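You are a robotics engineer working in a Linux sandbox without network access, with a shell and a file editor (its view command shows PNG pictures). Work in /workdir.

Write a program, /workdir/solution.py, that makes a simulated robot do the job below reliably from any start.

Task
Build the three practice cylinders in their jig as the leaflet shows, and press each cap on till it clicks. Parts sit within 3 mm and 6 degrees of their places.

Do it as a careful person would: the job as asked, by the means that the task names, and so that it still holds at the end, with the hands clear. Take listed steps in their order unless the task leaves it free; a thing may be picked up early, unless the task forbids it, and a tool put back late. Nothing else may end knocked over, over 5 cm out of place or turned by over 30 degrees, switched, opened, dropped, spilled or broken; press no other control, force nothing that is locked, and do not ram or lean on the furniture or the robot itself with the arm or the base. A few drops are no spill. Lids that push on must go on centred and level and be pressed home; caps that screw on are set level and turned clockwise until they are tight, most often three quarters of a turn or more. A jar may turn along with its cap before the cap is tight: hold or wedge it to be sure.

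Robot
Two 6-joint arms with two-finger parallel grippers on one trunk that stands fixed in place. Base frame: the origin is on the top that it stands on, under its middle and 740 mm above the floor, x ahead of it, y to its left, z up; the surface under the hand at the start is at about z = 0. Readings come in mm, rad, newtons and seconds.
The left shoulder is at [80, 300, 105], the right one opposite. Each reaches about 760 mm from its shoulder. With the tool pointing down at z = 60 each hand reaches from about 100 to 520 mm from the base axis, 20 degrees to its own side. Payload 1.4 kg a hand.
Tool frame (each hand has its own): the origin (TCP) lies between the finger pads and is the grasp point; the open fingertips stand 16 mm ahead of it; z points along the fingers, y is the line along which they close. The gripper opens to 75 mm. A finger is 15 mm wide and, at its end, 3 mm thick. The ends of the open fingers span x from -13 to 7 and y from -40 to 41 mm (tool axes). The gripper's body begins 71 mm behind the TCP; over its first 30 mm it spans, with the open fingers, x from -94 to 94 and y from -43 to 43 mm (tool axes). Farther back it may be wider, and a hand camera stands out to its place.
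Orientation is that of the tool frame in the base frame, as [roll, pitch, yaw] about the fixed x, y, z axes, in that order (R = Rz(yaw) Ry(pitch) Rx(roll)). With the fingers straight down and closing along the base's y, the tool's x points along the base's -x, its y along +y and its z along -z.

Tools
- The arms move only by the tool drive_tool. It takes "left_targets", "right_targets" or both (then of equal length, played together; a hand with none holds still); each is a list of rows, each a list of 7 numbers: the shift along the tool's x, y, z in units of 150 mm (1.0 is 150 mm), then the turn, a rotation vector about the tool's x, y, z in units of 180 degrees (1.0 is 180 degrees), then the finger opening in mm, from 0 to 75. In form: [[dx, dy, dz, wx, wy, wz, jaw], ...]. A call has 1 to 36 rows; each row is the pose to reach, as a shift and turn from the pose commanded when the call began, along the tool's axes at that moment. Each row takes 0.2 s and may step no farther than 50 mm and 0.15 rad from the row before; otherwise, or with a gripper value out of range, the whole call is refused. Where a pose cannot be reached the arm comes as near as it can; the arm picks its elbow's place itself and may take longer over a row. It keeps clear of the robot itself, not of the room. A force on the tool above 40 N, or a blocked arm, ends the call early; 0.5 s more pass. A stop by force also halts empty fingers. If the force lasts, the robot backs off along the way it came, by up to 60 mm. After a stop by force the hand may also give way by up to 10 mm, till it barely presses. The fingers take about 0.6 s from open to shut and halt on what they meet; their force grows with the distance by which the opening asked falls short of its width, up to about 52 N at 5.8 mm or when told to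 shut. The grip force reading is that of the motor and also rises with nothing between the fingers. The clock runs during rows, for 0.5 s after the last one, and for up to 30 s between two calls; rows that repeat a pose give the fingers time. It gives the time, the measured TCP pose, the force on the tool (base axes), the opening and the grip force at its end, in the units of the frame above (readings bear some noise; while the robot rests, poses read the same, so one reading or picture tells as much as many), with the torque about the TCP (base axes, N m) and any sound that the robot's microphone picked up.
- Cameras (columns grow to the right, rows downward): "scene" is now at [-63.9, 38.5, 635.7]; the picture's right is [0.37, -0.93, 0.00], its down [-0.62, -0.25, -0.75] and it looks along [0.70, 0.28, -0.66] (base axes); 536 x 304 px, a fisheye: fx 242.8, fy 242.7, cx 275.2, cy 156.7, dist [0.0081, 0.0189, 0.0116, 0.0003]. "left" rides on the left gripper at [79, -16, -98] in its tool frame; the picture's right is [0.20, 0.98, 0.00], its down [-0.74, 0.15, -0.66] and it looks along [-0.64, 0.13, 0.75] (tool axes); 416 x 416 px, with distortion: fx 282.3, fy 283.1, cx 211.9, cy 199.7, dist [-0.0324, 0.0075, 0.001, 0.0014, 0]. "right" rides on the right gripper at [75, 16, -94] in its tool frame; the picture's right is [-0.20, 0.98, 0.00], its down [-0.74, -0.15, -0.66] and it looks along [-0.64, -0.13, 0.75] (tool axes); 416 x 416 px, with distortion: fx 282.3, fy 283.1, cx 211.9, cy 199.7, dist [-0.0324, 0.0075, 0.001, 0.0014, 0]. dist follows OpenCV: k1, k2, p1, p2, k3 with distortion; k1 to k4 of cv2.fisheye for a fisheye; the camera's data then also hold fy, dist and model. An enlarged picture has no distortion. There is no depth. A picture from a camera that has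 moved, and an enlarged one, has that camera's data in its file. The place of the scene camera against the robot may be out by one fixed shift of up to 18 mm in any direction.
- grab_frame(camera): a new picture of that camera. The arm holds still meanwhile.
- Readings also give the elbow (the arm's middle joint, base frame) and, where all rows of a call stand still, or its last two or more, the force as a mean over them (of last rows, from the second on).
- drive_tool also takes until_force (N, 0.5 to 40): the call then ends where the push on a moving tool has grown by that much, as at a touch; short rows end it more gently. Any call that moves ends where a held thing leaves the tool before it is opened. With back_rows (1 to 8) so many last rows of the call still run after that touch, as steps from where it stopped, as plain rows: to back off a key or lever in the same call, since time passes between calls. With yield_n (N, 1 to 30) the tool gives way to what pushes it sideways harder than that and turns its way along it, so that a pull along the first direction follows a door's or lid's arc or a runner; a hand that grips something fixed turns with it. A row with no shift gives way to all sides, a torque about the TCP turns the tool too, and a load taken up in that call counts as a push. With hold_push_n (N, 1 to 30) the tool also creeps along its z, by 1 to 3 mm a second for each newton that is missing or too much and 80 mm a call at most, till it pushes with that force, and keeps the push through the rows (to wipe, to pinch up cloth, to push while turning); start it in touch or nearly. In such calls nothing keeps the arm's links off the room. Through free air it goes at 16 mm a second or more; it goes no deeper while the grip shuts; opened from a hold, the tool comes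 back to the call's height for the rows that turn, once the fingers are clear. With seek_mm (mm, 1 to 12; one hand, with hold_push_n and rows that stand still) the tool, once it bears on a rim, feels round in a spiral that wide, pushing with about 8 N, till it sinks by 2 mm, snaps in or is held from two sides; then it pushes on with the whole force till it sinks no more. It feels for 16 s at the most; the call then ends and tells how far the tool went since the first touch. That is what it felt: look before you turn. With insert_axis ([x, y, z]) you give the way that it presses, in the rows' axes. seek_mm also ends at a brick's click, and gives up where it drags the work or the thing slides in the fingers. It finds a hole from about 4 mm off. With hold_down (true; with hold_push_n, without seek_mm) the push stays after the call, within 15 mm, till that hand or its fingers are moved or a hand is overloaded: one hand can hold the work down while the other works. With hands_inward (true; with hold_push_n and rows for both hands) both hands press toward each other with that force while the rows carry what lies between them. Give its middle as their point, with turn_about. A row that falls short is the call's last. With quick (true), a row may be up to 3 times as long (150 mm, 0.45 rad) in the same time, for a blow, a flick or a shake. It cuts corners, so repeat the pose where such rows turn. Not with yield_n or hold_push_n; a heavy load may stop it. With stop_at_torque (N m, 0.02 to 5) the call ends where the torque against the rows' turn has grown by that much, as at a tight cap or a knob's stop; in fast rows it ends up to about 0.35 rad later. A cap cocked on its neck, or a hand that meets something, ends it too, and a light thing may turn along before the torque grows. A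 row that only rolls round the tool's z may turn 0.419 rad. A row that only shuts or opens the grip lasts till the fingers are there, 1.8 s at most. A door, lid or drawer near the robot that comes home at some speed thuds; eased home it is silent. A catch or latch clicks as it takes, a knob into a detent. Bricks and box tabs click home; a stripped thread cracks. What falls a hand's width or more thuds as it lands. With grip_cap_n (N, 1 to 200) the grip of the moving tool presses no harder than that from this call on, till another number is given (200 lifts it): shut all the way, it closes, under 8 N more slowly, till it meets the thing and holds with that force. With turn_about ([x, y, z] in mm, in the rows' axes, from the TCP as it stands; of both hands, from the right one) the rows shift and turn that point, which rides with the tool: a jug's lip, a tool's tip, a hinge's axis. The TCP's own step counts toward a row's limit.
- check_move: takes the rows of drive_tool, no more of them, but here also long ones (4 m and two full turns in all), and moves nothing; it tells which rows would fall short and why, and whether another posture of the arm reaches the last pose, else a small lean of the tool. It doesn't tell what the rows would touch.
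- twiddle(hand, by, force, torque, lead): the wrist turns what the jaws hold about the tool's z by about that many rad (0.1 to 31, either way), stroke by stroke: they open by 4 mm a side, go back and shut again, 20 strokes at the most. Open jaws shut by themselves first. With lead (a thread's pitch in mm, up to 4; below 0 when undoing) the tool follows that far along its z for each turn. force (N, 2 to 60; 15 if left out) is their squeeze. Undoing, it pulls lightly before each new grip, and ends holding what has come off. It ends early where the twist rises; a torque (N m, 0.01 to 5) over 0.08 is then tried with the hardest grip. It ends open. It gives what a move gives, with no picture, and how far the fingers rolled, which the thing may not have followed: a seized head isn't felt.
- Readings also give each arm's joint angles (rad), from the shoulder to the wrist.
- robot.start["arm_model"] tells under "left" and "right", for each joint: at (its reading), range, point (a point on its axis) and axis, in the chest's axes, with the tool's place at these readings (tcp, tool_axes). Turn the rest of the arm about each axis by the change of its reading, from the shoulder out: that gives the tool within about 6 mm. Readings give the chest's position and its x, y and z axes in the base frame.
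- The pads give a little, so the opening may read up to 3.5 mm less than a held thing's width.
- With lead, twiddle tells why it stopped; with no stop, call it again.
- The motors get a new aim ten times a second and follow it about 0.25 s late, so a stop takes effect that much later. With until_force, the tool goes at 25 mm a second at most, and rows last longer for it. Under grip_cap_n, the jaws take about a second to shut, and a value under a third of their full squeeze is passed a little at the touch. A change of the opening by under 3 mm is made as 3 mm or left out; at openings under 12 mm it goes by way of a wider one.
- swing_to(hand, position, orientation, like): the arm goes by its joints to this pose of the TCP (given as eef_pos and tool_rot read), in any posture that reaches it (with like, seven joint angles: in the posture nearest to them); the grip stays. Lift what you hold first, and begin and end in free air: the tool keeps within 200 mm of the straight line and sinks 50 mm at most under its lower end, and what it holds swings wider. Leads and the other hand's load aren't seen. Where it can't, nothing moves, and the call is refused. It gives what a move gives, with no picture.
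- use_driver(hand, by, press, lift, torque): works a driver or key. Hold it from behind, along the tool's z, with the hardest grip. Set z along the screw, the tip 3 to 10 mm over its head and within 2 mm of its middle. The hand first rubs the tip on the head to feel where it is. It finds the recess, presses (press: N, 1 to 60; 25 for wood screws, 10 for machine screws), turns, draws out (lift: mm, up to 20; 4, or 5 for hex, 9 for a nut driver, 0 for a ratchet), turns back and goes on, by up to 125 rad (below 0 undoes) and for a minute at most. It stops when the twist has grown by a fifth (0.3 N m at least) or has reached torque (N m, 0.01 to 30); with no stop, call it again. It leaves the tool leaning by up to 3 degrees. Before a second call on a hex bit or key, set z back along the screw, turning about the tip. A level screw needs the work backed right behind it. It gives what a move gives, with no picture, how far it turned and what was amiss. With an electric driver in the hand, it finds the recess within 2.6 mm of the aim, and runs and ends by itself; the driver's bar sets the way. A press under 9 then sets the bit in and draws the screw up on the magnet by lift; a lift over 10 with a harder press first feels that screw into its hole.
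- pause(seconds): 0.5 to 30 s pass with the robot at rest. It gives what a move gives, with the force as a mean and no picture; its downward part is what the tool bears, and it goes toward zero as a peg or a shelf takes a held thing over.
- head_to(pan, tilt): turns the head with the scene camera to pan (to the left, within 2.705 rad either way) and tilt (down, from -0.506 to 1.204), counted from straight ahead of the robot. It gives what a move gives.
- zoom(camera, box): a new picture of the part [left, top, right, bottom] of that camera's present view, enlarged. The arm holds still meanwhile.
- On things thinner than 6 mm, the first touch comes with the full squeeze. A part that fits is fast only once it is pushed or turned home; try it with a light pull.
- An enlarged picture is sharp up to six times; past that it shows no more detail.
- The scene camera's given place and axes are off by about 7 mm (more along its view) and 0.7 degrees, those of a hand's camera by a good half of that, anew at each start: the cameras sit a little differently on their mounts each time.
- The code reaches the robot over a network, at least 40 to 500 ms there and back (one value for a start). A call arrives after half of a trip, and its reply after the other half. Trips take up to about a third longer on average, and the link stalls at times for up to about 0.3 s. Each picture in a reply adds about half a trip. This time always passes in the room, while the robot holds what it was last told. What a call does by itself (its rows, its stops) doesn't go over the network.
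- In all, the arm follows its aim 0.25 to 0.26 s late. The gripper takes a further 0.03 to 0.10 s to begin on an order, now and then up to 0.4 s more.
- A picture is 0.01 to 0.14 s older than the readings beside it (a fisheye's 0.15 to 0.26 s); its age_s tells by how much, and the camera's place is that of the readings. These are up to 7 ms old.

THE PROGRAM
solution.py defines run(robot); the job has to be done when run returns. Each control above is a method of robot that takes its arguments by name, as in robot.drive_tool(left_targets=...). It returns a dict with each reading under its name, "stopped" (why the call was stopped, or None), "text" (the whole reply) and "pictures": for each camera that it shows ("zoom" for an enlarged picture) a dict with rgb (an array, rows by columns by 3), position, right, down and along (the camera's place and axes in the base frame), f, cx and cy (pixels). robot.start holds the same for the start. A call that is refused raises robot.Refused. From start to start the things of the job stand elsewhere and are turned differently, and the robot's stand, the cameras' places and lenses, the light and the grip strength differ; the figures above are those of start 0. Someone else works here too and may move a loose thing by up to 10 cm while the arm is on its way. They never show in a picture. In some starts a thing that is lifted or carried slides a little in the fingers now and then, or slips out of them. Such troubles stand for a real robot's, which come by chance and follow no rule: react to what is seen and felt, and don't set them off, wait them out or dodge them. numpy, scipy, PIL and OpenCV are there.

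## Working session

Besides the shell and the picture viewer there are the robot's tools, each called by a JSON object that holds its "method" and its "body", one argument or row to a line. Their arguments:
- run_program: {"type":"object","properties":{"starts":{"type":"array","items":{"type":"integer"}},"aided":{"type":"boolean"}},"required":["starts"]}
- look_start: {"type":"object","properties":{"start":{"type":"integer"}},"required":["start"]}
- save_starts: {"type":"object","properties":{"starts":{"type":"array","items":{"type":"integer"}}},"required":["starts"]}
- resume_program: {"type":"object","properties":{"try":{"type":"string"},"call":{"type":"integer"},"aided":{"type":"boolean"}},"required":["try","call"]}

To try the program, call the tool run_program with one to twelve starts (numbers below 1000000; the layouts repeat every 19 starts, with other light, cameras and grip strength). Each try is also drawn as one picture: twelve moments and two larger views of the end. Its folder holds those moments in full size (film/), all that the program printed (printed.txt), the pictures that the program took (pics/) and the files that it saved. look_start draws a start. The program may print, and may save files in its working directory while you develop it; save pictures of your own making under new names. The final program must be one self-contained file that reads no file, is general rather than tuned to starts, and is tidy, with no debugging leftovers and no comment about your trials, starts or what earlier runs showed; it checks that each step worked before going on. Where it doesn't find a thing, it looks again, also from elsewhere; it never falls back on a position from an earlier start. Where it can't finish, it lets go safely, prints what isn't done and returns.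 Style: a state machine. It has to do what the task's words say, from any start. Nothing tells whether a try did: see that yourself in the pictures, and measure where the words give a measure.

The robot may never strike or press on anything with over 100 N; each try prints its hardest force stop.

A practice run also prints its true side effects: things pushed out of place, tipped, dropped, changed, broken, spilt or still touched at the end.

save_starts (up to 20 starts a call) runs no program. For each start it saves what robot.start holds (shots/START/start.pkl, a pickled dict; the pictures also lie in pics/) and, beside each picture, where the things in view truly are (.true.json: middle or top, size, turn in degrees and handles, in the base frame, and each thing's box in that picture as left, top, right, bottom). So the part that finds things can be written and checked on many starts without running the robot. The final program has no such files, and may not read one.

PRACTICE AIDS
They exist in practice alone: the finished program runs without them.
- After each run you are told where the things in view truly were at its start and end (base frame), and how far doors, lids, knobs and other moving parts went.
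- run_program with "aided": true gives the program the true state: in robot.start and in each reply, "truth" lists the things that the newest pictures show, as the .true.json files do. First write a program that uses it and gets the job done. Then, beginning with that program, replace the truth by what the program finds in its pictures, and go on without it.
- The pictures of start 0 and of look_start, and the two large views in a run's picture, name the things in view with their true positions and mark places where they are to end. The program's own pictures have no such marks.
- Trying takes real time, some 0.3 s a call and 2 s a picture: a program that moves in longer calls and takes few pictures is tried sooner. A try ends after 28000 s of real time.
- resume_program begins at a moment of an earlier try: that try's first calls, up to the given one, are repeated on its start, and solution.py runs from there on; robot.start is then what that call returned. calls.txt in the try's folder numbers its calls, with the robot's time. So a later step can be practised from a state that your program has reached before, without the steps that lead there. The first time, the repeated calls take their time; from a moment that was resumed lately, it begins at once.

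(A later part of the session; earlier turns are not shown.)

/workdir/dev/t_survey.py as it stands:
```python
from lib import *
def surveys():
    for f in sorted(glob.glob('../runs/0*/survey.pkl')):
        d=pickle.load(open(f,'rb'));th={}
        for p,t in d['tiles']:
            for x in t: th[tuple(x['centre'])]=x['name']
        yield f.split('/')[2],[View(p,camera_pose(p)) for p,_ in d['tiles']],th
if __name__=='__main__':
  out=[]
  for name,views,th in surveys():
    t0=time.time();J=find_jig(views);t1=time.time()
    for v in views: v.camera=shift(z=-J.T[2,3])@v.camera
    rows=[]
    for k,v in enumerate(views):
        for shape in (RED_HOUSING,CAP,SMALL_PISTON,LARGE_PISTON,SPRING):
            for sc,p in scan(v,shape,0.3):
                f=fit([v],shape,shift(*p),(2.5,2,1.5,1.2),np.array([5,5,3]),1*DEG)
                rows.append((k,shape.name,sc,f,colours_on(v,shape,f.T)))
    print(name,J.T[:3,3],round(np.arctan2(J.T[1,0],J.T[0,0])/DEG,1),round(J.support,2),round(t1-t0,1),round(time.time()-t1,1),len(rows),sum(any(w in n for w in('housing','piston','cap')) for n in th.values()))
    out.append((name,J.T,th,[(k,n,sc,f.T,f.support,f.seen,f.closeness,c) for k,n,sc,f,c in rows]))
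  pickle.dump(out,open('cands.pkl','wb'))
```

```bash
cd /workdir; cat /tmp/bash_jobs.1000/6fd71b4bb51d/stdout | tail -20; cat /tmp/bash_jobs.1000/6fd71b4bb51d/stderr | tail; cat build.sh; wc -l src/* dbg.py solution.py; cat dev/t_plan.py
```

```text
1398 solution.py
bash: line 763:  2597 Killed                     python3 t_plan.py
#!/bin/bash
# ./build.sh [extra files]: concatenate sources (+ experiments) into solution.py
cd /workdir; cat src/[0-8]*.py "$@" > solution.py; python3 -m py_compile solution.py && wc -l solution.py
    97 src/00_head.py
   177 src/10_shapes.py
   213 src/20_vision.py
   115 src/25_find.py
   204 src/30_arm.py
    99 src/40_plan.py
   444 src/50_job.py
    49 dbg.py
  1398 solution.py
  2796 total
from t_survey import *
class R:
    class Refused(Exception): pass
for name,views,th in list(surveys())[3:]:
    R.start=pickle.load(open(f'../shots/{int(name[-2:])%19}/start.pkl','rb'));job=Job(R)
    J=find_jig(views)
    for v in views: v.camera=shift(z=-J.T[2,3])@v.camera
    job.jig=upright(J.T,J.T[:3,3]*(1,1,0));job.note(find_parts(views,job.jig));o=[];t0=time.time()
    while True:
        try: st=job.choose()
        except Trouble as e: o.append(f'TROUBLE {e} {job.part.place}');job.done.append(job.step);job.loose.remove(job.part);continue
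        if st!=job.approach: break
        p=job.plan
        if job.spot is not None or p.cost>4 or p.lean>.4: o.append(f"{job.part.shape.name}{job.part.place[:2].round()} {p.arm.side[0]} {np.round(np.array([p.lean,p.pick_yaw,p.put_yaw])/DEG)} c{p.cost:.1f} {'' if job.spot is None else 'RELAY'}")
        if job.spot is not None: job.part.T=shift(*job.spot)
        else: job.done.append(job.step);job.loose.remove(job.part)
    print(name[-2:],round(time.time()-t0),'s |',' | '.join(o))
```

```bash
cd /workdir; cat src/00_head.py src/10_shapes.py src/20_vision.py
```

```text
"""Builds the three practice cylinders in their jig.

The leaflet's order is kept: housings, pistons, springs, caps. The scene camera finds the jig and
the parts roughly. Every grasp and every insertion is then guided by the hand's own camera, which
fits the known outlines of the parts and of the jig to the edges in its pictures.
Lengths are in mm, angles in rad, poses are 4 x 4 matrices.
"""
from collections import Counter
from dataclasses import dataclass
from functools import cache
from itertools import permutations, product

import cv2
import numpy as np
from scipy.spatial.transform import Rotation

UP = np.array([0.0, 0.0, 1.0])
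DEG = np.pi / 180
inv = np.linalg.inv
norm = np.linalg.norm


# ---------------------------------------------------------------- geometry

def pose(rotation=np.eye(3), position=(0, 0, 0)):
    T = np.eye(4)
    T[:3, :3], T[:3, 3] = rotation, position
    return T


def shift(x=0.0, y=0.0, z=0.0):
    return pose(position=(x, y, z))


def turn(vector):
    return Rotation.from_rotvec(vector).as_matrix()


def turn_of(rotation):
    return Rotation.from_matrix(rotation).as_rotvec()


def turn_onto(a, b):
    """The least rotation that takes the unit vector a to b."""
    axis = np.cross(a, b)
    return turn(axis / max(norm(axis), 1e-12) * np.arctan2(norm(axis), a @ b))


def carry(T, points):
    return np.asarray(points, float) @ T[:3, :3].T + T[:3, 3]


def wrap(angle):
    return (angle + np.pi) % (2 * np.pi) - np.pi


def tilt_of(T):
    return np.arccos(np.clip(T[2, 2], -1, 1))


def upright(T, place):
    """The pose T, stood up straight at place."""
    return pose(turn_onto(T[:3, 2], UP) @ T[:3, :3], place)


def tool_rotation(yaw, lean):
    """Fingers down, heading along yaw, and their tips swung ahead by lean."""
    return turn(yaw * UP) @ turn([0, -lean, 0]) @ np.diag([-1.0, 1.0, -1.0])


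def heading(T):
    return np.arctan2(-T[0, 1], T[1, 1])


def line(a, b, spacing):
    """Points along a straight edge, each with the edge's direction."""
    a, b = np.array(a, float), np.array(b, float)
    count = max(1, round(norm(b - a) / spacing))
    along = (np.arange(count)[:, None] + 0.5) / count
    return np.hstack([a + along * (b - a), np.tile((b - a) / norm(b - a), (count, 1))])


def ring(radius, z, spacing, y=0.0):
    """Points along a level circle, each with the circle's direction."""
    angle = np.linspace(0, 2 * np.pi, round(2 * np.pi * radius / spacing), endpoint=False)
    c, s, zero = np.cos(angle), np.sin(angle), 0 * angle
    return np.column_stack([radius * c, y + radius * s, z + zero, -s, c, zero])


def path(corners, spacing):
    return np.vstack([line(a, b, spacing) for a, b in zip(corners, corners[1:])])


def rectangle(x0, x1, y0, y1, z, spacing):
    return path([(x0, y0, z), (x1, y0, z), (x1, y1, z), (x0, y1, z), (x0, y0, z)], spacing)


# ---------------------------------------------------------------- what the things look like

@dataclass(frozen=True)
class Round:
    """A turned part. Its frame sits in the middle of its foot, with z up its axis."""
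    name: str
    colour: str
    radius: float
    height: float
    rings: tuple        # plain edges: (radius, z)
    fine_rings: tuple   # edges that only show from close by
    walls: tuple        # outer walls: (radius, z0, z1)
    solids: tuple       # tubes that fill it: (inner radius, outer radius, z0, z1)
    grip_width: float
    grip_z: float       # the fingertips' height over its foot in a grasp

    def edges(self, eye, fine=True):
        """The edges that show from the point eye, as rows of point and direction."""
        spacing = 1.2 if fine else 2.0
        rows = [ring(r, z, spacing) for r, z in self.rings + (self.fine_rings if fine else ())]
        for r, z0, z1 in self.walls:
            spread = np.arccos(min(1.0, r / max(norm(eye[:2]), 1e-6)))
            for angle in np.arctan2(eye[1], eye[0]) + np.array([-spread, spread]):
                x, y = r * np.cos(angle), r * np.sin(angle)
                rows.append(line((x, y, z0), (x, y, z1), spacing))
        rows = np.vstack(rows)
        return rows[~self.hides(rows[:, :3], eye, -0.12)]

    def hides(self, points, eye, margin):
        """Which of the points lie behind this part, grown by margin, as seen from eye."""
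        ray = eye - points
        rise = np.where(abs(ray[:, 2]) < 1e-6, 1e-6, ray[:, 2])
        a = (ray[:, :2] ** 2).sum(1) + 1e-9
        b = (ray[:, :2] * points[:, :2]).sum(1)
        c = (points[:, :2] ** 2).sum(1)
        hidden = np.zeros(len(points), bool)
        for inner, outer, z0, z1 in self.solids:
            ends = (np.array([[z0 - margin], [z1 + margin]]) - points[:, 2]) / rise
            t0, t1 = np.sort(np.clip(ends, 0, 1), axis=0)
            t = np.array([t0, t1, np.clip(-b / a, t0, t1)])
            square = a * t * t + 2 * b * t + c
            hidden |= ((t1 > t0) & (square[2] < (outer + margin) ** 2)
                       & (square.max(0) > max(inner - margin, 0) ** 2 * (inner > 0)))
        return hidden

    def gap(self, points):
        """The least distance from the points to this part."""
        radius, z = norm(points[:, :2], axis=1), points[:, 2]
        return min(np.hypot(np.maximum(radius - outer, 0), z - np.clip(z, z0, z1)).min()
                   for _, outer, z0, z1 in self.solids)


def housing(colour, bore):
    return Round(
        f"{colour} housing", colour, 20, 26,
        rings=((19.95, 25.4), (19.95, 0.8), (17.55, 26), (bore, 20)),
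        fine_rings=((19.4, 26), (16.75, 25.2), (16.75, 21), (bore + 1, 21), (bore, 3)),
        walls=((19.95, 0.8, 25.4),),
        solids=((bore, 19.95, 0.8, 20), (bore + 1, 19.95, 0.8, 21), (16.75, 19.95, 21, 25.2),
                (17.55, 19.4, 21, 26), (0, 19.2, 0, 3)),
        grip_width=40, grip_z=10)


def piston(size, colour, radius):
    return Round(
        f"{size} piston", colour, radius, 38,
        rings=((radius, 5.5), (radius, 0.8), (4.95, 36.8)),
        fine_rings=((radius - 0.5, 6), (radius, 2), (radius, 3.8), (4.95, 6), (3.75, 38)),
        walls=((4.95, 6, 36.8),),
        solids=((0, radius, 0.8, 5.5), (0, radius - 0.5, 0, 6), (0, 4.95, 6, 36.8),
                (0, 3.75, 6, 38)),
        grip_width=10, grip_z=23)


BLACK_HOUSING, RED_HOUSING = housing("black", 10.45), housing("red", 12.95)
SILVER_HOUSING = housing("silver", 12.95)
HOUSINGS = (BLACK_HOUSING, RED_HOUSING, SILVER_HOUSING)
SMALL_PISTON, LARGE_PISTON = piston("small", "silver", 9.95), piston("large", "black", 12.45)
SPRING = Round(
    "spring", "brass", 8, 12,
    rings=((7.9, 11), (7.9, 1), (6.5, 11)), fine_rings=(), walls=((7.8, 1, 11),),
    solids=((6.5, 7.8, 1, 11),), grip_width=16, grip_z=3)
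CAP = Round(
    "cap", "blue", 20.2, 13.5,
    rings=((20.15, 12.5), (20.15, 4.95), (5.55, 13.5)),
    fine_rings=((19.0, 13.5), (5.55, 1.1), (16.5, 1.0)), walls=((20.15, 4.95, 12.5),),
    solids=((5.55, 20.15, 4.95, 12.5), (5.55, 19.0, 4.95, 13.5), (5.55, 16.5, 1.0, 4.95)),
    grip_width=40, grip_z=6)


class Coil:
    """The spring's wire itself, for an exact fit from close by."""
    name = "coil"
    RADIUS, WIRE = 7.2, 0.7
    TURNS, HEIGHTS = (0, 1, 4, 5), (0.7, 1.3, 10.7, 11.3)

    def edges(self, eye, fine=True):
        """The wire's two flanks, where they stand against the background."""
        turns = np.linspace(0, self.TURNS[-1], 240)
        outward = np.column_stack([np.cos(2 * np.pi * turns), np.sin(2 * np.pi * turns), 0 * turns])
        core = self.RADIUS * outward + np.interp(turns, self.TURNS, self.HEIGHTS)[:, None] * UP
        along = np.gradient(core, axis=0)
        across = np.cross(along, core - eye)
        radial, axial = (across * outward).sum(1, keepdims=True), across[:, 2:]
        flank = self.WIRE * np.where(abs(radial) > abs(axial), outward, UP)
        points = np.vstack([core + flank, core - flank])
        rays = (points - eye) / norm(points - eye, axis=1, keepdims=True)
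        miss = ((core - eye) ** 2).sum(1) - (rays @ (core - eye).T) ** 2
        elsewhere = abs(np.tile(turns, 2)[:, None] - turns) > 0.12
        clear = ~(elsewhere & (miss < 0.85 ** 2)).any(1)
        return np.hstack([points, np.vstack([along, along])])[clear]


class Jig:
    """The plate with its three pockets. Its frame sits on the table under the middle pocket,
    with x from the labels to the pockets."""
    name = "jig"
    TOP, FLOOR = 12.0, 6.0
    NEAR, FAR, END = -47.0, 33.0, 105.0
    POCKET, POCKETS = 20.75, (70.0, 0.0, -70.0)
    LABEL_X = -35.1

    def edges(self, eye, fine=True):
        spacing = 2.5 if fine else 4.0
        near, far, end, top, x = self.NEAR, self.FAR, self.END, self.TOP, self.LABEL_X
        rows = [rectangle(near, far, -end, end, top, spacing)]
        if eye[0] < near - 10:
            rows.append(line((near, -end, 0), (near, end, 0), spacing))
        for y in self.POCKETS:
            rows.append(ring(self.POCKET, top, spacing, y))
            rows.append(rectangle(x - 7, x + 7, y - 16, y + 16, top + 0.2, spacing * 0.6))
            if fine and y >= 0:
                rows.append(rectangle(x - 5.5, x + 5.5, y - 14.5, y + 14.5, top + 0.2, spacing))
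        return np.vstack(rows)

    def hides(self, points, eye, margin):
        """Which of the points lie behind the plate or in a pocket's shade, as seen from eye."""
        share = (self.TOP - points[:, 2:]) / np.maximum(eye[2] - points[:, 2:], 1e-6)
        x, y, _ = (points + share * (eye - points)).T
        plate = (x > self.NEAR - margin) & (x < self.FAR + margin) & (abs(y) < self.END + margin)
        solid = np.all([np.hypot(x, y - at) > self.POCKET - margin for at in self.POCKETS], axis=0)
        return (share[:, 0] > 0) & plate & solid

    def gap(self, points):
        """The least distance from the points to the plate with its screw tabs."""
        low, high = (self.NEAR, -self.END - 14, -20), (self.FAR, self.END + 14, self.TOP)
        return norm(points - np.clip(points, low, high), axis=1).min()


class Fingers:
    """The two fingers, in the tool's frame. Corners are given for the finger on the side of +y,
    counted from its pad."""
    TIP = ((6, 0, 16), (6, 2.7, 16), (-5.2, 0, 16), (-5.2, 2.7, 16))
    KNEE = ((7.6, 0, -13.5), (7.6, 6.9, -13.5), (-30.5, 0, -13.5), (-30.5, 6.9, -13.5))
    ROOT = ((14, 2, -71), (14, 27, -71), (-80, 2, -71), (-80, 27, -71))
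    OUTLINE = ((-30.5, 0, -13.5), (-5.2, 0, 16), (6, 0, 16), (6, 2.7, 16), (7.6, 6.9, -13.5),
               (10.5, 13, -33.5))

    def __init__(self, opening):
        self.opening = opening

    def both(self, corners):
        return [(np.array(corners, float) + (0, self.opening / 2, 0)) * (1, side, 1)
                for side in (1, -1)]

    def edges(self, eye, fine=True):
        return np.vstack([path(corners, 1.0) for corners in self.both(self.OUTLINE)])

    def hulls(self):
        """Convex pieces that cover the fingers and the gripper's body."""
        body = [(x, y, z) for x in (16, -94) for y in (-90, 90) for z in (-66, -85)]
        return self.both(self.TIP + self.KNEE) + self.both(self.KNEE + self.ROOT) + [np.array(body)]


JIG, COIL = Jig(), Coil()


# ---------------------------------------------------------------- fitting outlines to pictures

def camera_pose(picture):
    axes = np.column_stack([picture["right"], picture["down"], picture["along"]])
    return pose(Rotation.from_matrix(axes).as_matrix(), picture["position"])


class View:
    """An undistorted picture with its camera's pose; covered marks where the robot is in it."""
    BINS = 12

    def __init__(self, picture, camera):
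        self.rgb = np.asarray(picture["rgb"])[..., :3].astype(np.float32)
        self.f, self.centre = picture["f"], np.array([picture["cx"], picture["cy"]])
        self.camera = camera
        self.size = np.array(self.rgb.shape[1::-1])
        self.covered = np.zeros(self.rgb.shape[:2], np.uint8)
        self.blurs, self.responses = {}, {}

    def cover(self, hulls, margin):
        for corners in hulls:
            corners = corners[self.depth(corners) > 5]
            if len(corners) > 2:
                hull = cv2.convexHull(np.clip(self.project(corners), -2e4, 2e4).astype(np.int32))
                cv2.fillConvexPoly(self.covered, hull, 1)
                cv2.polylines(self.covered, [hull], True, 1, 2 * margin + 1)

    def depth(self, points):
        return (points - self.camera[:3, 3]) @ self.camera[:3, 2]

    def project(self, points):
        local = (points - self.camera[:3, 3]) @ self.camera[:3, :3]
        return local[..., :2] / np.maximum(local[..., 2:], 1e-3) * self.f + self.centre

    def on_plane(self, pixels, z):
        """Where the rays through these pixels meet the level z."""
        flat = (np.asarray(pixels, float) - self.centre) / self.f
        rays = np.concatenate([flat, np.ones_like(flat[..., :1])], -1) @ self.camera[:3, :3].T
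        eye = self.camera[:3, 3]
        return eye + rays * (z - eye[2]) / np.minimum(rays[..., 2:], -1e-3)

    def pixel_size(self, point):
        return max(self.depth(point), 1.0) / self.f

    def cells(self, pixels):
        """Row and column of each pixel, and whether it is in the picture and not covered."""
        whole = np.rint(np.clip(pixels, 0, self.size - 1)).astype(int)
        at = whole[..., 1], whole[..., 0]
        inside = ((pixels > 2) & (pixels < self.size - 3)).all(-1)
        return at, inside & (self.covered[at] == 0)

    def blurred(self, sigma):
        sigma = round(sigma * 2.5) / 2.5
        if sigma not in self.blurs:
            self.blurs[sigma] = cv2.GaussianBlur(self.rgb, (0, 0), sigma)
        return self.blurs[sigma]

    def slopes(self, sigma):
        """The colours' slopes along the columns and rows, and their size in plain areas."""
        image = self.blurred(sigma)
        dx, dy = (cv2.Sobel(image, -1, *order) / 8 for order in ((1, 0), (0, 1)))
        return dx, dy, max(float(np.median(np.sqrt((dx * dx + dy * dy).sum(2)))), 0.25)

    def grain(self):
        if "grain" not in self.responses:
            self.responses["grain"] = self.slopes(0.8)[2]
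        return self.responses["grain"]

    def white(self):
        """The colour of the table."""
        sample = self.rgb[::8, ::8][self.covered[::8, ::8] == 0]
        return np.median(sample[sample.min(1) >= np.median(sample.min(1))], axis=0)

    def response(self, slack):
        """For each direction of an edge's normal: how plainly such an edge lies within slack
        pixels, from 0 to 1."""
        if slack not in self.responses:
            dx, dy, plain = self.slopes(1.0 + 0.2 * slack)
            angles = np.arange(self.BINS) * np.pi / self.BINS
            across = [norm(dx * np.float32(np.cos(a)) + dy * np.float32(np.sin(a)), axis=2)
                      for a in angles]
            disc = cv2.getStructuringElement(cv2.MORPH_ELLIPSE, (2 * slack + 1,) * 2)
            maps = []
            for k in range(self.BINS):
                clear = np.maximum(across[k] - 1.5 * across[k - self.BINS // 2] - 0.5 * plain, 0)
                spread = cv2.dilate(clear / (clear + 3 * plain), disc)
                maps.append(cv2.GaussianBlur(spread, (0, 0), 0.3 + 0.5 * slack))
            self.responses[slack] = np.array(maps)
        return self.responses[slack]

    def outline(self, shape, T, fine, others=()):
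        """The points of the shape's edges that show here, and their normals in the picture."""
        eye = self.camera[:3, 3]
        rows = shape.edges(carry(inv(T), eye), fine)
        points, directions = carry(T, rows[:, :3]), rows[:, 3:] @ T[:3, :3].T
        keep = np.ones(len(points), bool)
        for other, place in others:
            back = inv(place)
            keep &= ~other.hides(carry(back, points), carry(back, eye), 0.6)
        points, directions = points[keep], directions[keep]
        along = self.project(points + 0.1 * directions) - self.project(points)
        along /= np.maximum(norm(along, axis=1, keepdims=True), 1e-9)
        return points, np.column_stack([-along[:, 1], along[:, 0]])

    def bins(self, normals):
        angles = np.arctan2(normals[:, 1], normals[:, 0])
        return np.rint(angles * self.BINS / np.pi).astype(int) % self.BINS

    def nearest_edges(self, pixels, normals, reach):
        """How far along each normal the likeliest edge lies, and its weight (0 for none)."""
        image = self.blurred(max(0.8, reach / 6))
        steps = np.arange(-np.ceil(reach) - 1, np.ceil(reach) + 1.1, 0.5)
        across = pixels[:, None] + steps[:, None] * normals[:, None]
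        sideways = (normals[:, ::-1] * (1.5, -1.5))[:, None]
        profile = sum(cv2.remap(image, (across + k * sideways).astype(np.float32), None,
                                cv2.INTER_CUBIC, borderMode=cv2.BORDER_REPLICATE)
                      for k in (-1, 0, 1)) / 3
        slope = norm(profile[:, 2:] - profile[:, :-2], axis=2)
        before, here, after, steps = slope[:, :-2], slope[:, 1:-1], slope[:, 2:], steps[2:-2]
        floor = 1.6 * self.grain()
        peaks = (here >= after) & (here > before) & (here > floor)
        merit = peaks * np.sqrt(here) * np.exp(-1.4 * (steps / reach) ** 2)
        best = np.arange(len(pixels)), merit.argmax(1)
        a, b, c = before[best], here[best], after[best]
        offset = steps[best[1]] + 0.25 * (a - c) / np.minimum(a - 2 * b + c, -1e-6)
        return offset, peaks[best] * b / (b + 2 * floor)


@dataclass
class Fit:
    """A pose from pictures. support: the share of the plain edges in view that are there;
    seen: how many points of them were in view; spread: how loosely its place is fixed."""
    T: np.ndarray
    support: float = 0.0
    seen: int = 0
    spread: float = np.inf
    closeness: float = 0.0


def match_score(view, shape, T, offsets, slack, others=()):
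    """How well the shape's outline lies on edges when it is moved by each of the offsets."""
    points, normals = view.outline(shape, T, False, others)
    at, shown = view.cells(view.project(points + offsets[:, None]))
    total = (view.response(slack)[(view.bins(normals), *at)] * shown).sum(1)
    count = shown.sum(1)
    return total / (0.8 * count + 0.2 * len(points) + 1)


def search(view, shape, T, radius, heights=(0.0,), yaws=(0.0,), others=(), step=1.5, count=1):
    """The poses near T at which the outline matches best, each with its score."""
    grid = np.mgrid[-radius:radius + 1e-6:step, -radius:radius + 1e-6:step].reshape(2, -1).T
    grid = np.column_stack([grid, np.zeros(len(grid))])[norm(grid, axis=1) <= radius + step]
    sight = T[:3, 3] - view.camera[:3, 3]
    offsets = np.vstack([grid + sight * z / min(sight[2], -1.0) for z in heights])
    slack = int(np.clip(round(0.6 * step / view.pixel_size(T[:3, 3])), 1, 6))
    turned = [T @ pose(turn(yaw * UP)) for yaw in yaws]
    scores = np.array([match_score(view, shape, S, offsets, slack, others) for S in turned])
    found = []
    for _ in range(count):
        i, k = np.unravel_index(scores.argmax(), scores.shape)
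        found.append((scores[i, k], shift(*offsets[k]) @ turned[i]))
        scores[:, np.tile(norm(grid - grid[k % len(grid)], axis=1) < 3 * step, len(heights))] = 0
    return found


def fit(views, shape, T, reaches, slide, swing, others=()):
    """Pulls the outline onto the edges, looking each of the reaches far for them in turn.
    slide and swing tell how far the pose may plausibly be from T, per axis."""
    start, firmness = T, np.diag(1 / np.r_[np.ones(3) * slide, np.ones(3) * swing] ** 2)
    for reach in reaches:
        rows, misses, weights, scales = [], [], [], []
        for view in views:
            points, normals = view.outline(shape, T, reach < 1.1, others)
            shown = view.cells(view.project(points))[1]
            if shown.sum() < 5:
                continue
            points, normals = points[shown], normals[shown]
            pixels, size = view.project(points), view.pixel_size(points.mean(0))
            offset, weight = view.nearest_edges(pixels, normals, max(reach / size, 1.8))
            radial = ((pixels - view.centre) * normals).sum(1) / view.f
            push = np.column_stack([normals, -radial]) @ view.camera[:3, :3].T
            push *= (view.f / view.depth(points))[:, None]
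            rows.append(np.hstack([push, np.cross(points - T[:3, 3], push)]))
            misses.append(offset)
            weights.append(weight)
            scales.append(np.full(len(offset), max(0.35 * reach / size, 0.5)))
        if not rows:
            return Fit(T)
        J, miss, weight, scale = map(np.concatenate, (rows, misses, weights, scales))
        drift = np.r_[T[:3, 3] - start[:3, 3], turn_of(T[:3, :3] @ start[:3, :3].T)]
        step = np.zeros(6)
        for _ in range(4):
            w = weight / (1 + ((miss - J @ step) / scale) ** 2) / (3 * scale) ** 2
            normal = J.T @ (J * w[:, None]) + firmness
            step = np.linalg.solve(normal, J.T @ (w * miss) - firmness @ drift)
        T = pose(turn(step[3:]) @ T[:3, :3], T[:3, 3] + step[:3])
    gaps = np.concatenate([edge_gaps(view, shape, T, others) for view in views])
    count = max(len(gaps), 1)
    spread = np.sqrt(np.linalg.eigvalsh(inv(normal)[:3, :3])[-1])
    return Fit(T, (gaps < 1).sum() / count, len(gaps), spread, np.exp(-4 * gaps ** 2).sum() / count)


def edge_gaps(view, shape, T, others):
    """For each point of the plain outline in view: how far off the next edge is; 1 is near."""
    points, normals = view.outline(shape, T, False, others)
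    shown = view.cells(view.project(points))[1]
    if not shown.any():
        return np.zeros(0)
    near = max(0.35 / view.pixel_size(points[shown].mean(0)), 0.9)
    offset, weight = view.nearest_edges(view.project(points[shown]), normals[shown], 2.5 * near)
    return np.where(weight > 0.4, abs(offset) / near, np.inf)
```

```bash
cd /workdir; cat src/25_find.py src/30_arm.py
```

```text
# ---------------------------------------------------------------- finding things on the bench

BENCH = np.array([(60.0, -520.0), (650.0, 480.0)])


@dataclass(eq=False)
class Part:
    """A loose part, and how sure the sighting of it is."""
    shape: Round
    T: np.ndarray
    merit: float = 1.0

    @property
    def place(self):
        return self.T[:3, 3] * (1, 1, 0)


def off_bench(point):
    return norm(point[:2] - np.clip(point[:2], *BENCH))


def colour_of(view, shape, T):
    """The name of the colour that the view shows where the shape stands."""
    points = np.vstack([ring((inner + outer) / 2, z0 + share * (z1 - z0), 1.5)[:, :3]
                        for inner, outer, z0, z1 in shape.solids for share in (0.25, 0.75)])
    at, shown = view.cells(view.project(carry(T, points)))
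    if shown.sum() < 10:
        return None
    red, green, blue = np.median(view.rgb[at][shown], axis=0) / view.white()
    if red > 1.9 * green:
        return "red"
    if blue > 1.8 * red:
        return "blue"
    if blue < 0.72 * red and green > 0.7 * red:
        return "brass"
    if 0.85 * red < blue < 1.35 * red:
        return "black" if green < 0.46 else "silver"
    return None


def scan(view, shape):
    """Places on the table where the upright shape may stand."""
    patch, pad, (width, height) = 2 * int(0.05 * view.f), 130, view.size
    shown = np.pad(view.covered == 0, pad).astype(np.float32)
    maps = np.pad(view.response(2), ((0, 0), (pad, pad), (pad, pad))) * shown
    scores = np.zeros((height // 2, width // 2), np.float32)
    for row in range(0, height - 1, patch):
        for column in range(0, width - 1, patch):
            block = scores[row // 2:(row + patch) // 2, column // 2:(column + patch) // 2]
            middle = np.array([column, row]) + block.shape[::-1]
            foot = view.on_plane(middle, 0)
            if off_bench(foot) > 60 or view.pixel_size(foot) > 1.2:
                continue
            points, normals = view.outline(shape, shift(*foot), False)
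            offsets = np.clip(np.rint(view.project(points) - middle).astype(int), -pad, pad)
            total, count = np.zeros_like(block), np.zeros_like(block)
            for (left, top), k in zip(offsets + (column + pad, row + pad), view.bins(normals)):
                window = np.s_[top:top + 2 * block.shape[0]:2, left:left + 2 * block.shape[1]:2]
                total += maps[k][window]
                count += shown[window]
            block[:] = total / (0.7 * count + 0.3 * len(points))
    rows, columns = np.nonzero((scores > 0.42) & (scores == cv2.dilate(scores, np.ones((7, 7)))))
    places = view.on_plane(2 * np.column_stack([columns, rows]), 0)
    return [place for place in places if not off_bench(place)]


def find_parts(views, jig):
    """The upright parts on the table, the surest first."""
    found = []
    for view, outline in product(views, (RED_HOUSING, CAP, SMALL_PISTON, LARGE_PISTON, SPRING)):
        kinds = {shape.colour: shape for shape in (HOUSINGS if outline in HOUSINGS else [outline])}
        for place in scan(view, outline):
            shape = kinds.get(colour_of(view, outline, shift(*place)))
            if shape is None or JIG.gap(carry(inv(jig), [place])) == 0:
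                continue
            score, guess = search(view, shape, shift(*place), 4, step=1)[0]
            seen = fit([view], shape, guess, (1.6, 1.4, 1.2), 4, DEG)
            share = seen.seen / len(view.outline(shape, seen.T, False)[0])
            if seen.support > 0.55 and share > 0.5:
                found.append(Part(shape, seen.T, score * seen.support * share))
    parts = []
    for part in sorted(found, key=lambda part: -part.merit):
        if all(norm(part.place - other.place) > 0.8 * (part.shape.radius + other.shape.radius)
               for other in parts):
            parts.append(part)
    return parts


def find_jig(views):
    """The jig, wherever it is in these views of the bench."""
    guesses = [guess for view, y in product(views, np.arange(-240, 241, 120))
               if view.cells(view.project(np.array([330.0, y, 0])))[1]
               for guess in search(view, JIG, shift(330, y), 120, step=8,
                                   yaws=np.arange(-15, 16, 5) * DEG)]
    guesses.sort(key=lambda guess: -guess[0])
    swing = np.array([0.3, 0.3, 5]) * DEG
    return max((fit(views, JIG, T, (10, 8, 6, 4, 3, 2, 1.5, 1.2), 20, swing)
                for _, T in guesses[:4]), key=lambda found: found.support)


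def locate(view, shape, T, radius, swing, others=()):
    """The exact pose of a part that a close view shows within radius of T."""
    heights = np.array([-0.5, 0, 0.5]) * radius
    _, guess = search(view, shape, T, radius, heights, others=others, step=0.75)[0]
    found = fit([view], shape, guess, (2, 1.5, 1, 0.7, 0.5, 0.4), 5, swing, others)
    if shape is not SPRING:
        return found
    sight = found.T[:3, 3] - view.camera[:3, 3]
    starts = [shift(*depth * sight / norm(sight)) @ found.T @ pose(turn(phase * UP))
              for depth, phase in product((-3, 0, 3), np.arange(0, 360, 45) * DEG)]
    return max((fit([view], COIL, start, (0.7, 0.5, 0.4, 0.3, 0.3), 4,
                    np.array([swing, swing, 20 * DEG]), others) for start in starts),
               key=lambda found: found.closeness)


# ---------------------------------------------------------------- the arms

TRAVEL_Z = 85.0     # at this height of the TCP the fingers pass over everything on the bench


class Trouble(Exception):
    """A step did not work out."""


class Linkage:
    """An arm's geometry, for telling where it can reach and where its links then are."""

    def __init__(self, model, chest):
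        at, limits = np.array(model["at"]), np.array(model["range"])
        base, shoulder, _, elbow, wrist, side_joint, roll_joint = np.array(model["point"]) + chest
        roll_axis = np.array(model["axis"][6])
        knuckle = roll_joint + roll_axis * ((side_joint - roll_joint) @ roll_axis)
        self.axis = base * (1, 1, 0)
        self.shoulder = np.array([norm((shoulder - base)[:2]), shoulder[2]])
        self.upper, self.fore = norm(elbow - shoulder), norm(wrist - elbow)
        self.link = norm(knuckle - wrist)
        self.knuckle = np.array(model["tool_axes"]) @ (knuckle - model["tcp"] - chest)
        slopes = [np.arctan2(norm(v[:2]), v[2]) for v in (elbow - shoulder, wrist - elbow)]
        self.zero = np.array([slopes[0] - at[1], slopes[1] - slopes[0] - at[3],
                              at[1] + at[3] - slopes[1], -limits[5].mean(), 0.0])
        self.limits = limits[[1, 3, 4, 5, 6]]

    def bearing(self, point):
        return np.arctan2(*(point - self.axis)[1::-1])

    def posture(self, T):
        """The least angle left to a joint's end (below 0 out of reach), and the places of
        shoulder, elbow, wrist and knuckle."""
        knuckle = carry(T, self.knuckle)
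        plane = turn(self.bearing(knuckle) * UP)
        R = plane.T @ T[:3, :3]
        pitch = np.arctan2(R[0, 2], R[2, 2]) % (2 * np.pi)
        swing, roll = np.arcsin(np.clip(R[1, 2], -1, 1)), np.arctan2(R[1, 0], R[1, 1])
        end = np.array([norm((knuckle - self.axis)[:2]), knuckle[2]])
        wrist = end - self.link * np.array([np.sin(pitch), np.cos(pitch)])
        span = wrist - self.shoulder
        cosine = (span @ span - self.upper ** 2 - self.fore ** 2) / (2 * self.upper * self.fore)
        bend = np.arccos(np.clip(cosine, -1, 1))
        slope = np.arctan2(*span) - np.arctan2(self.fore * np.sin(bend),
                                               self.upper + self.fore * np.cos(bend))
        joints = np.array([slope, bend, pitch - slope - bend, swing, roll]) - self.zero
        room = min((joints - self.limits[:, 0]).min(), (self.limits[:, 1] - joints).min(),
                   0.92 - cosine)
        elbow = self.shoulder + self.upper * np.array([np.sin(slope), np.cos(slope)])
        flat = np.array([self.shoulder, elbow, wrist, end])
        return room, self.axis + np.insert(flat, 1, 0, axis=1) @ plane.T


class Arm:
    """One arm with its camera. T is the best guess of the tool's true pose: the readings, put
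    right by the error that the camera last measured against a thing on the bench."""

    def __init__(self, robot, side):
        self.robot, self.side = robot, side
        start = robot.start
        self.linkage = Linkage(start["arm_model"][side], np.array(start["chest position"]))
        self.lens = start["pictures"][side]
        self.jaw, self.parked = 75.0, False
        self.tilt, self.offset = np.eye(3), np.zeros(3)
        self.take(start)
        self.mount = inv(self.reading) @ camera_pose(self.lens)

    def take(self, reply):
        rotation = Rotation.from_euler("xyz", reply[f"{self.side}_tool_rot"]).as_matrix()
        self.reading = pose(rotation, reply[f"{self.side}_eef_pos"])
        self.force = np.array(reply[f"{self.side}_wrist_force"])
        self.width = reply[f"{self.side}_grip_width"]
        self.reply = reply

    def plane(self, T):
        return turn(self.linkage.bearing(carry(T, self.linkage.knuckle)) * UP)

    @property
    def T(self):
        plane = self.plane(self.reading)
        return pose(plane @ self.tilt @ plane.T @ self.reading[:3, :3],
                    self.reading[:3, 3] - self.offset)

    def as_read(self, T):
        """What the readings will be with the tool truly at T."""
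        plane = self.plane(T)
        return pose(plane @ self.tilt.T @ plane.T @ T[:3, :3], T[:3, 3] + self.offset)

    def register(self, seen, known, trust=1.0):
        """Learns the readings' error from a thing that is seen at one pose and is at another."""
        relative, plane = inv(self.T) @ seen, self.plane(self.reading)
        correction = turn(trust * turn_of(known[:3, :3] @ seen[:3, :3].T))
        self.tilt = plane.T @ correction @ plane @ self.tilt
        self.offset += (self.T @ relative)[:3, 3] - known[:3, 3]

    def rows(self, poses):
        back = inv(self.reading)
        steps = [back @ self.as_read(T) for T in poses]
        return {f"{self.side}_targets": [
            [*map(float, S[:3, 3] / 150), *map(float, turn_of(S[:3, :3]) / np.pi), self.jaw]
            for S in steps]}

    def drive(self, poses, jaw=None, **guards):
        """Moves through the poses, one row each; tells whether it got to the last one."""
        self.jaw = self.jaw if jaw is None else float(np.clip(jaw, 0, 75))
        self.parked = False
        self.take(self.robot.drive_tool(**self.rows(poses), **guards))
        return not self.reply["stopped"]

    def heard(self, *sounds):
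        lines = [text for text in self.reply["text"].splitlines() if text.startswith("heard")]
        return any(sound in text for sound, text in product(sounds, lines))

    def route(self, start, goal, stride):
        """Poses from start to goal, on an arc round the arm's base, eased at both ends."""
        def polar(T):
            bearing = self.linkage.bearing(T[:3, 3])
            rest = turn(-heading(T) * UP) @ T[:3, :3]
            radius = norm((T[:3, 3] - self.linkage.axis)[:2])
            return np.array([radius, bearing, T[2, 3], wrap(heading(T) - bearing)]), rest

        (a, rest), (b, goal_rest) = polar(start), polar(goal)
        d, swing = b - a, turn_of(goal_rest @ rest.T)
        length = norm([d[0], d[1] * max(a[0], b[0]), d[2]])
        angle = abs(d[1] + d[3]) + norm(swing)
        count = int(np.ceil(max(length / stride, angle / 0.11, 1e-3)))
        shares = np.arange(1, count + 1) / count
        poses = []
        for share in 0.5 * shares + 0.25 * (1 - np.cos(np.pi * shares)):
            radius, bearing, z, yaw = a + share * d
            poses.append(pose(turn((bearing + yaw) * UP) @ turn(share * swing) @ rest,
                              self.linkage.axis + (radius * np.cos(bearing),
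                                                   radius * np.sin(bearing), z)))
        return poses

    def move(self, *goals, jaw=None, stride=35.0):
        """Moves through free air to each of the goals in turn."""
        poses = [self.T]
        for goal in goals:
            poses += self.route(poses[-1], goal, stride)
        for first in range(1, len(poses), 30):
            lead = self.route(self.T, poses[first], stride)[:-1] if first > 1 else []
            if not self.drive(lead + poses[first:first + 30], jaw):
                raise Trouble(f"the {self.side} arm stopped: {self.reply['stopped']}")
        if norm(self.T[:3, 3] - goals[-1][:3, 3]) > 20:
            raise Trouble(f"the {self.side} arm fell short")

    def lower(self, goal, stride, force):
        """Goes straight to goal, unless it meets a push of that force; tells whether it did."""
        start = self.T
        way, swing = goal[:3, 3] - start[:3, 3], turn_of(goal[:3, :3] @ start[:3, :3].T)
        count = int(np.clip(np.ceil(norm(way) / stride), 1 + norm(swing) / 0.1, 35))
        return self.drive([pose(turn(share * swing) @ start[:3, :3], start[:3, 3] + share * way)
                           for share in np.arange(1, count + 1) / count], until_force=force)

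    def raised(self, z):
        """The present pose, lifted so that the TCP is at least at this height."""
        return shift(z=max(z - self.T[2, 3], 0)) @ self.T

    def grip(self, opening):
        self.drive([self.T], opening)

    def park(self):
        """Goes up and aside, out of the way of the other arm and of the scene camera."""
        if not self.parked:
            side = np.sign(self.linkage.axis[1])
            rest = pose(tool_rotation(side * 15 * DEG, 50 * DEG), (280, side * 360, 330))
            self.move(self.raised(TRAVEL_Z), rest)
            self.parked = True

    def look(self, points=None):
        """A picture from the hand's camera: enlarged to hold these points, or the whole view."""
        height, width = self.lens["rgb"].shape[:2]
        box = [0, 0, width, height]
        if points is not None:
            local = carry(inv(self.T @ self.mount), points)
            pixels = local[:, :2] / np.maximum(local[:, 2:], 20) * self.lens["f"]
            pixels += self.lens["cx"], self.lens["cy"]
            low, high = pixels.min(0), pixels.max(0)
            half = np.clip((high - low).max() / 2, 36, min(height, width) / 2)
            middle = np.clip((low + high) / 2, half, np.array([width, height]) - half)
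            box = np.r_[middle - half, middle + half]
        reply = self.robot.zoom(camera=self.side, box=[int(round(v)) for v in box])
        view = View(reply["pictures"]["zoom"], self.T @ self.mount)
        margin = int(1.2 / view.pixel_size(self.T[:3, 3]) + 2)
        view.cover([carry(self.T, hull) for hull in Fingers(self.width).hulls()], margin)
        return view

    def calibrate(self):
        """Finds where the camera truly sits on the gripper, from the open fingers' outline."""
        fingers, upright = Fingers(self.width), pose(np.diag([1.0, -1.0, -1.0]))
        view = self.look(carry(self.T, [(x, y, z) for y in (-62, 62)
                                        for x, z in ((20, 25), (-15, -30))]))
        view.camera = upright @ self.mount
        view.covered[:] = 0
        _, guess = search(view, fingers, upright, 21, heights=np.arange(-15, 16, 3))[0]
        found = fit([view], fingers, guess, (2, 1.5, 1, 0.7, 0.5, 0.5), 10,
                    np.array([0.4, 0.01, 0.6]) * DEG)
        if found.support < 0.55:
            return False
        self.mount = inv(found.T) @ upright @ self.mount
        return True
```

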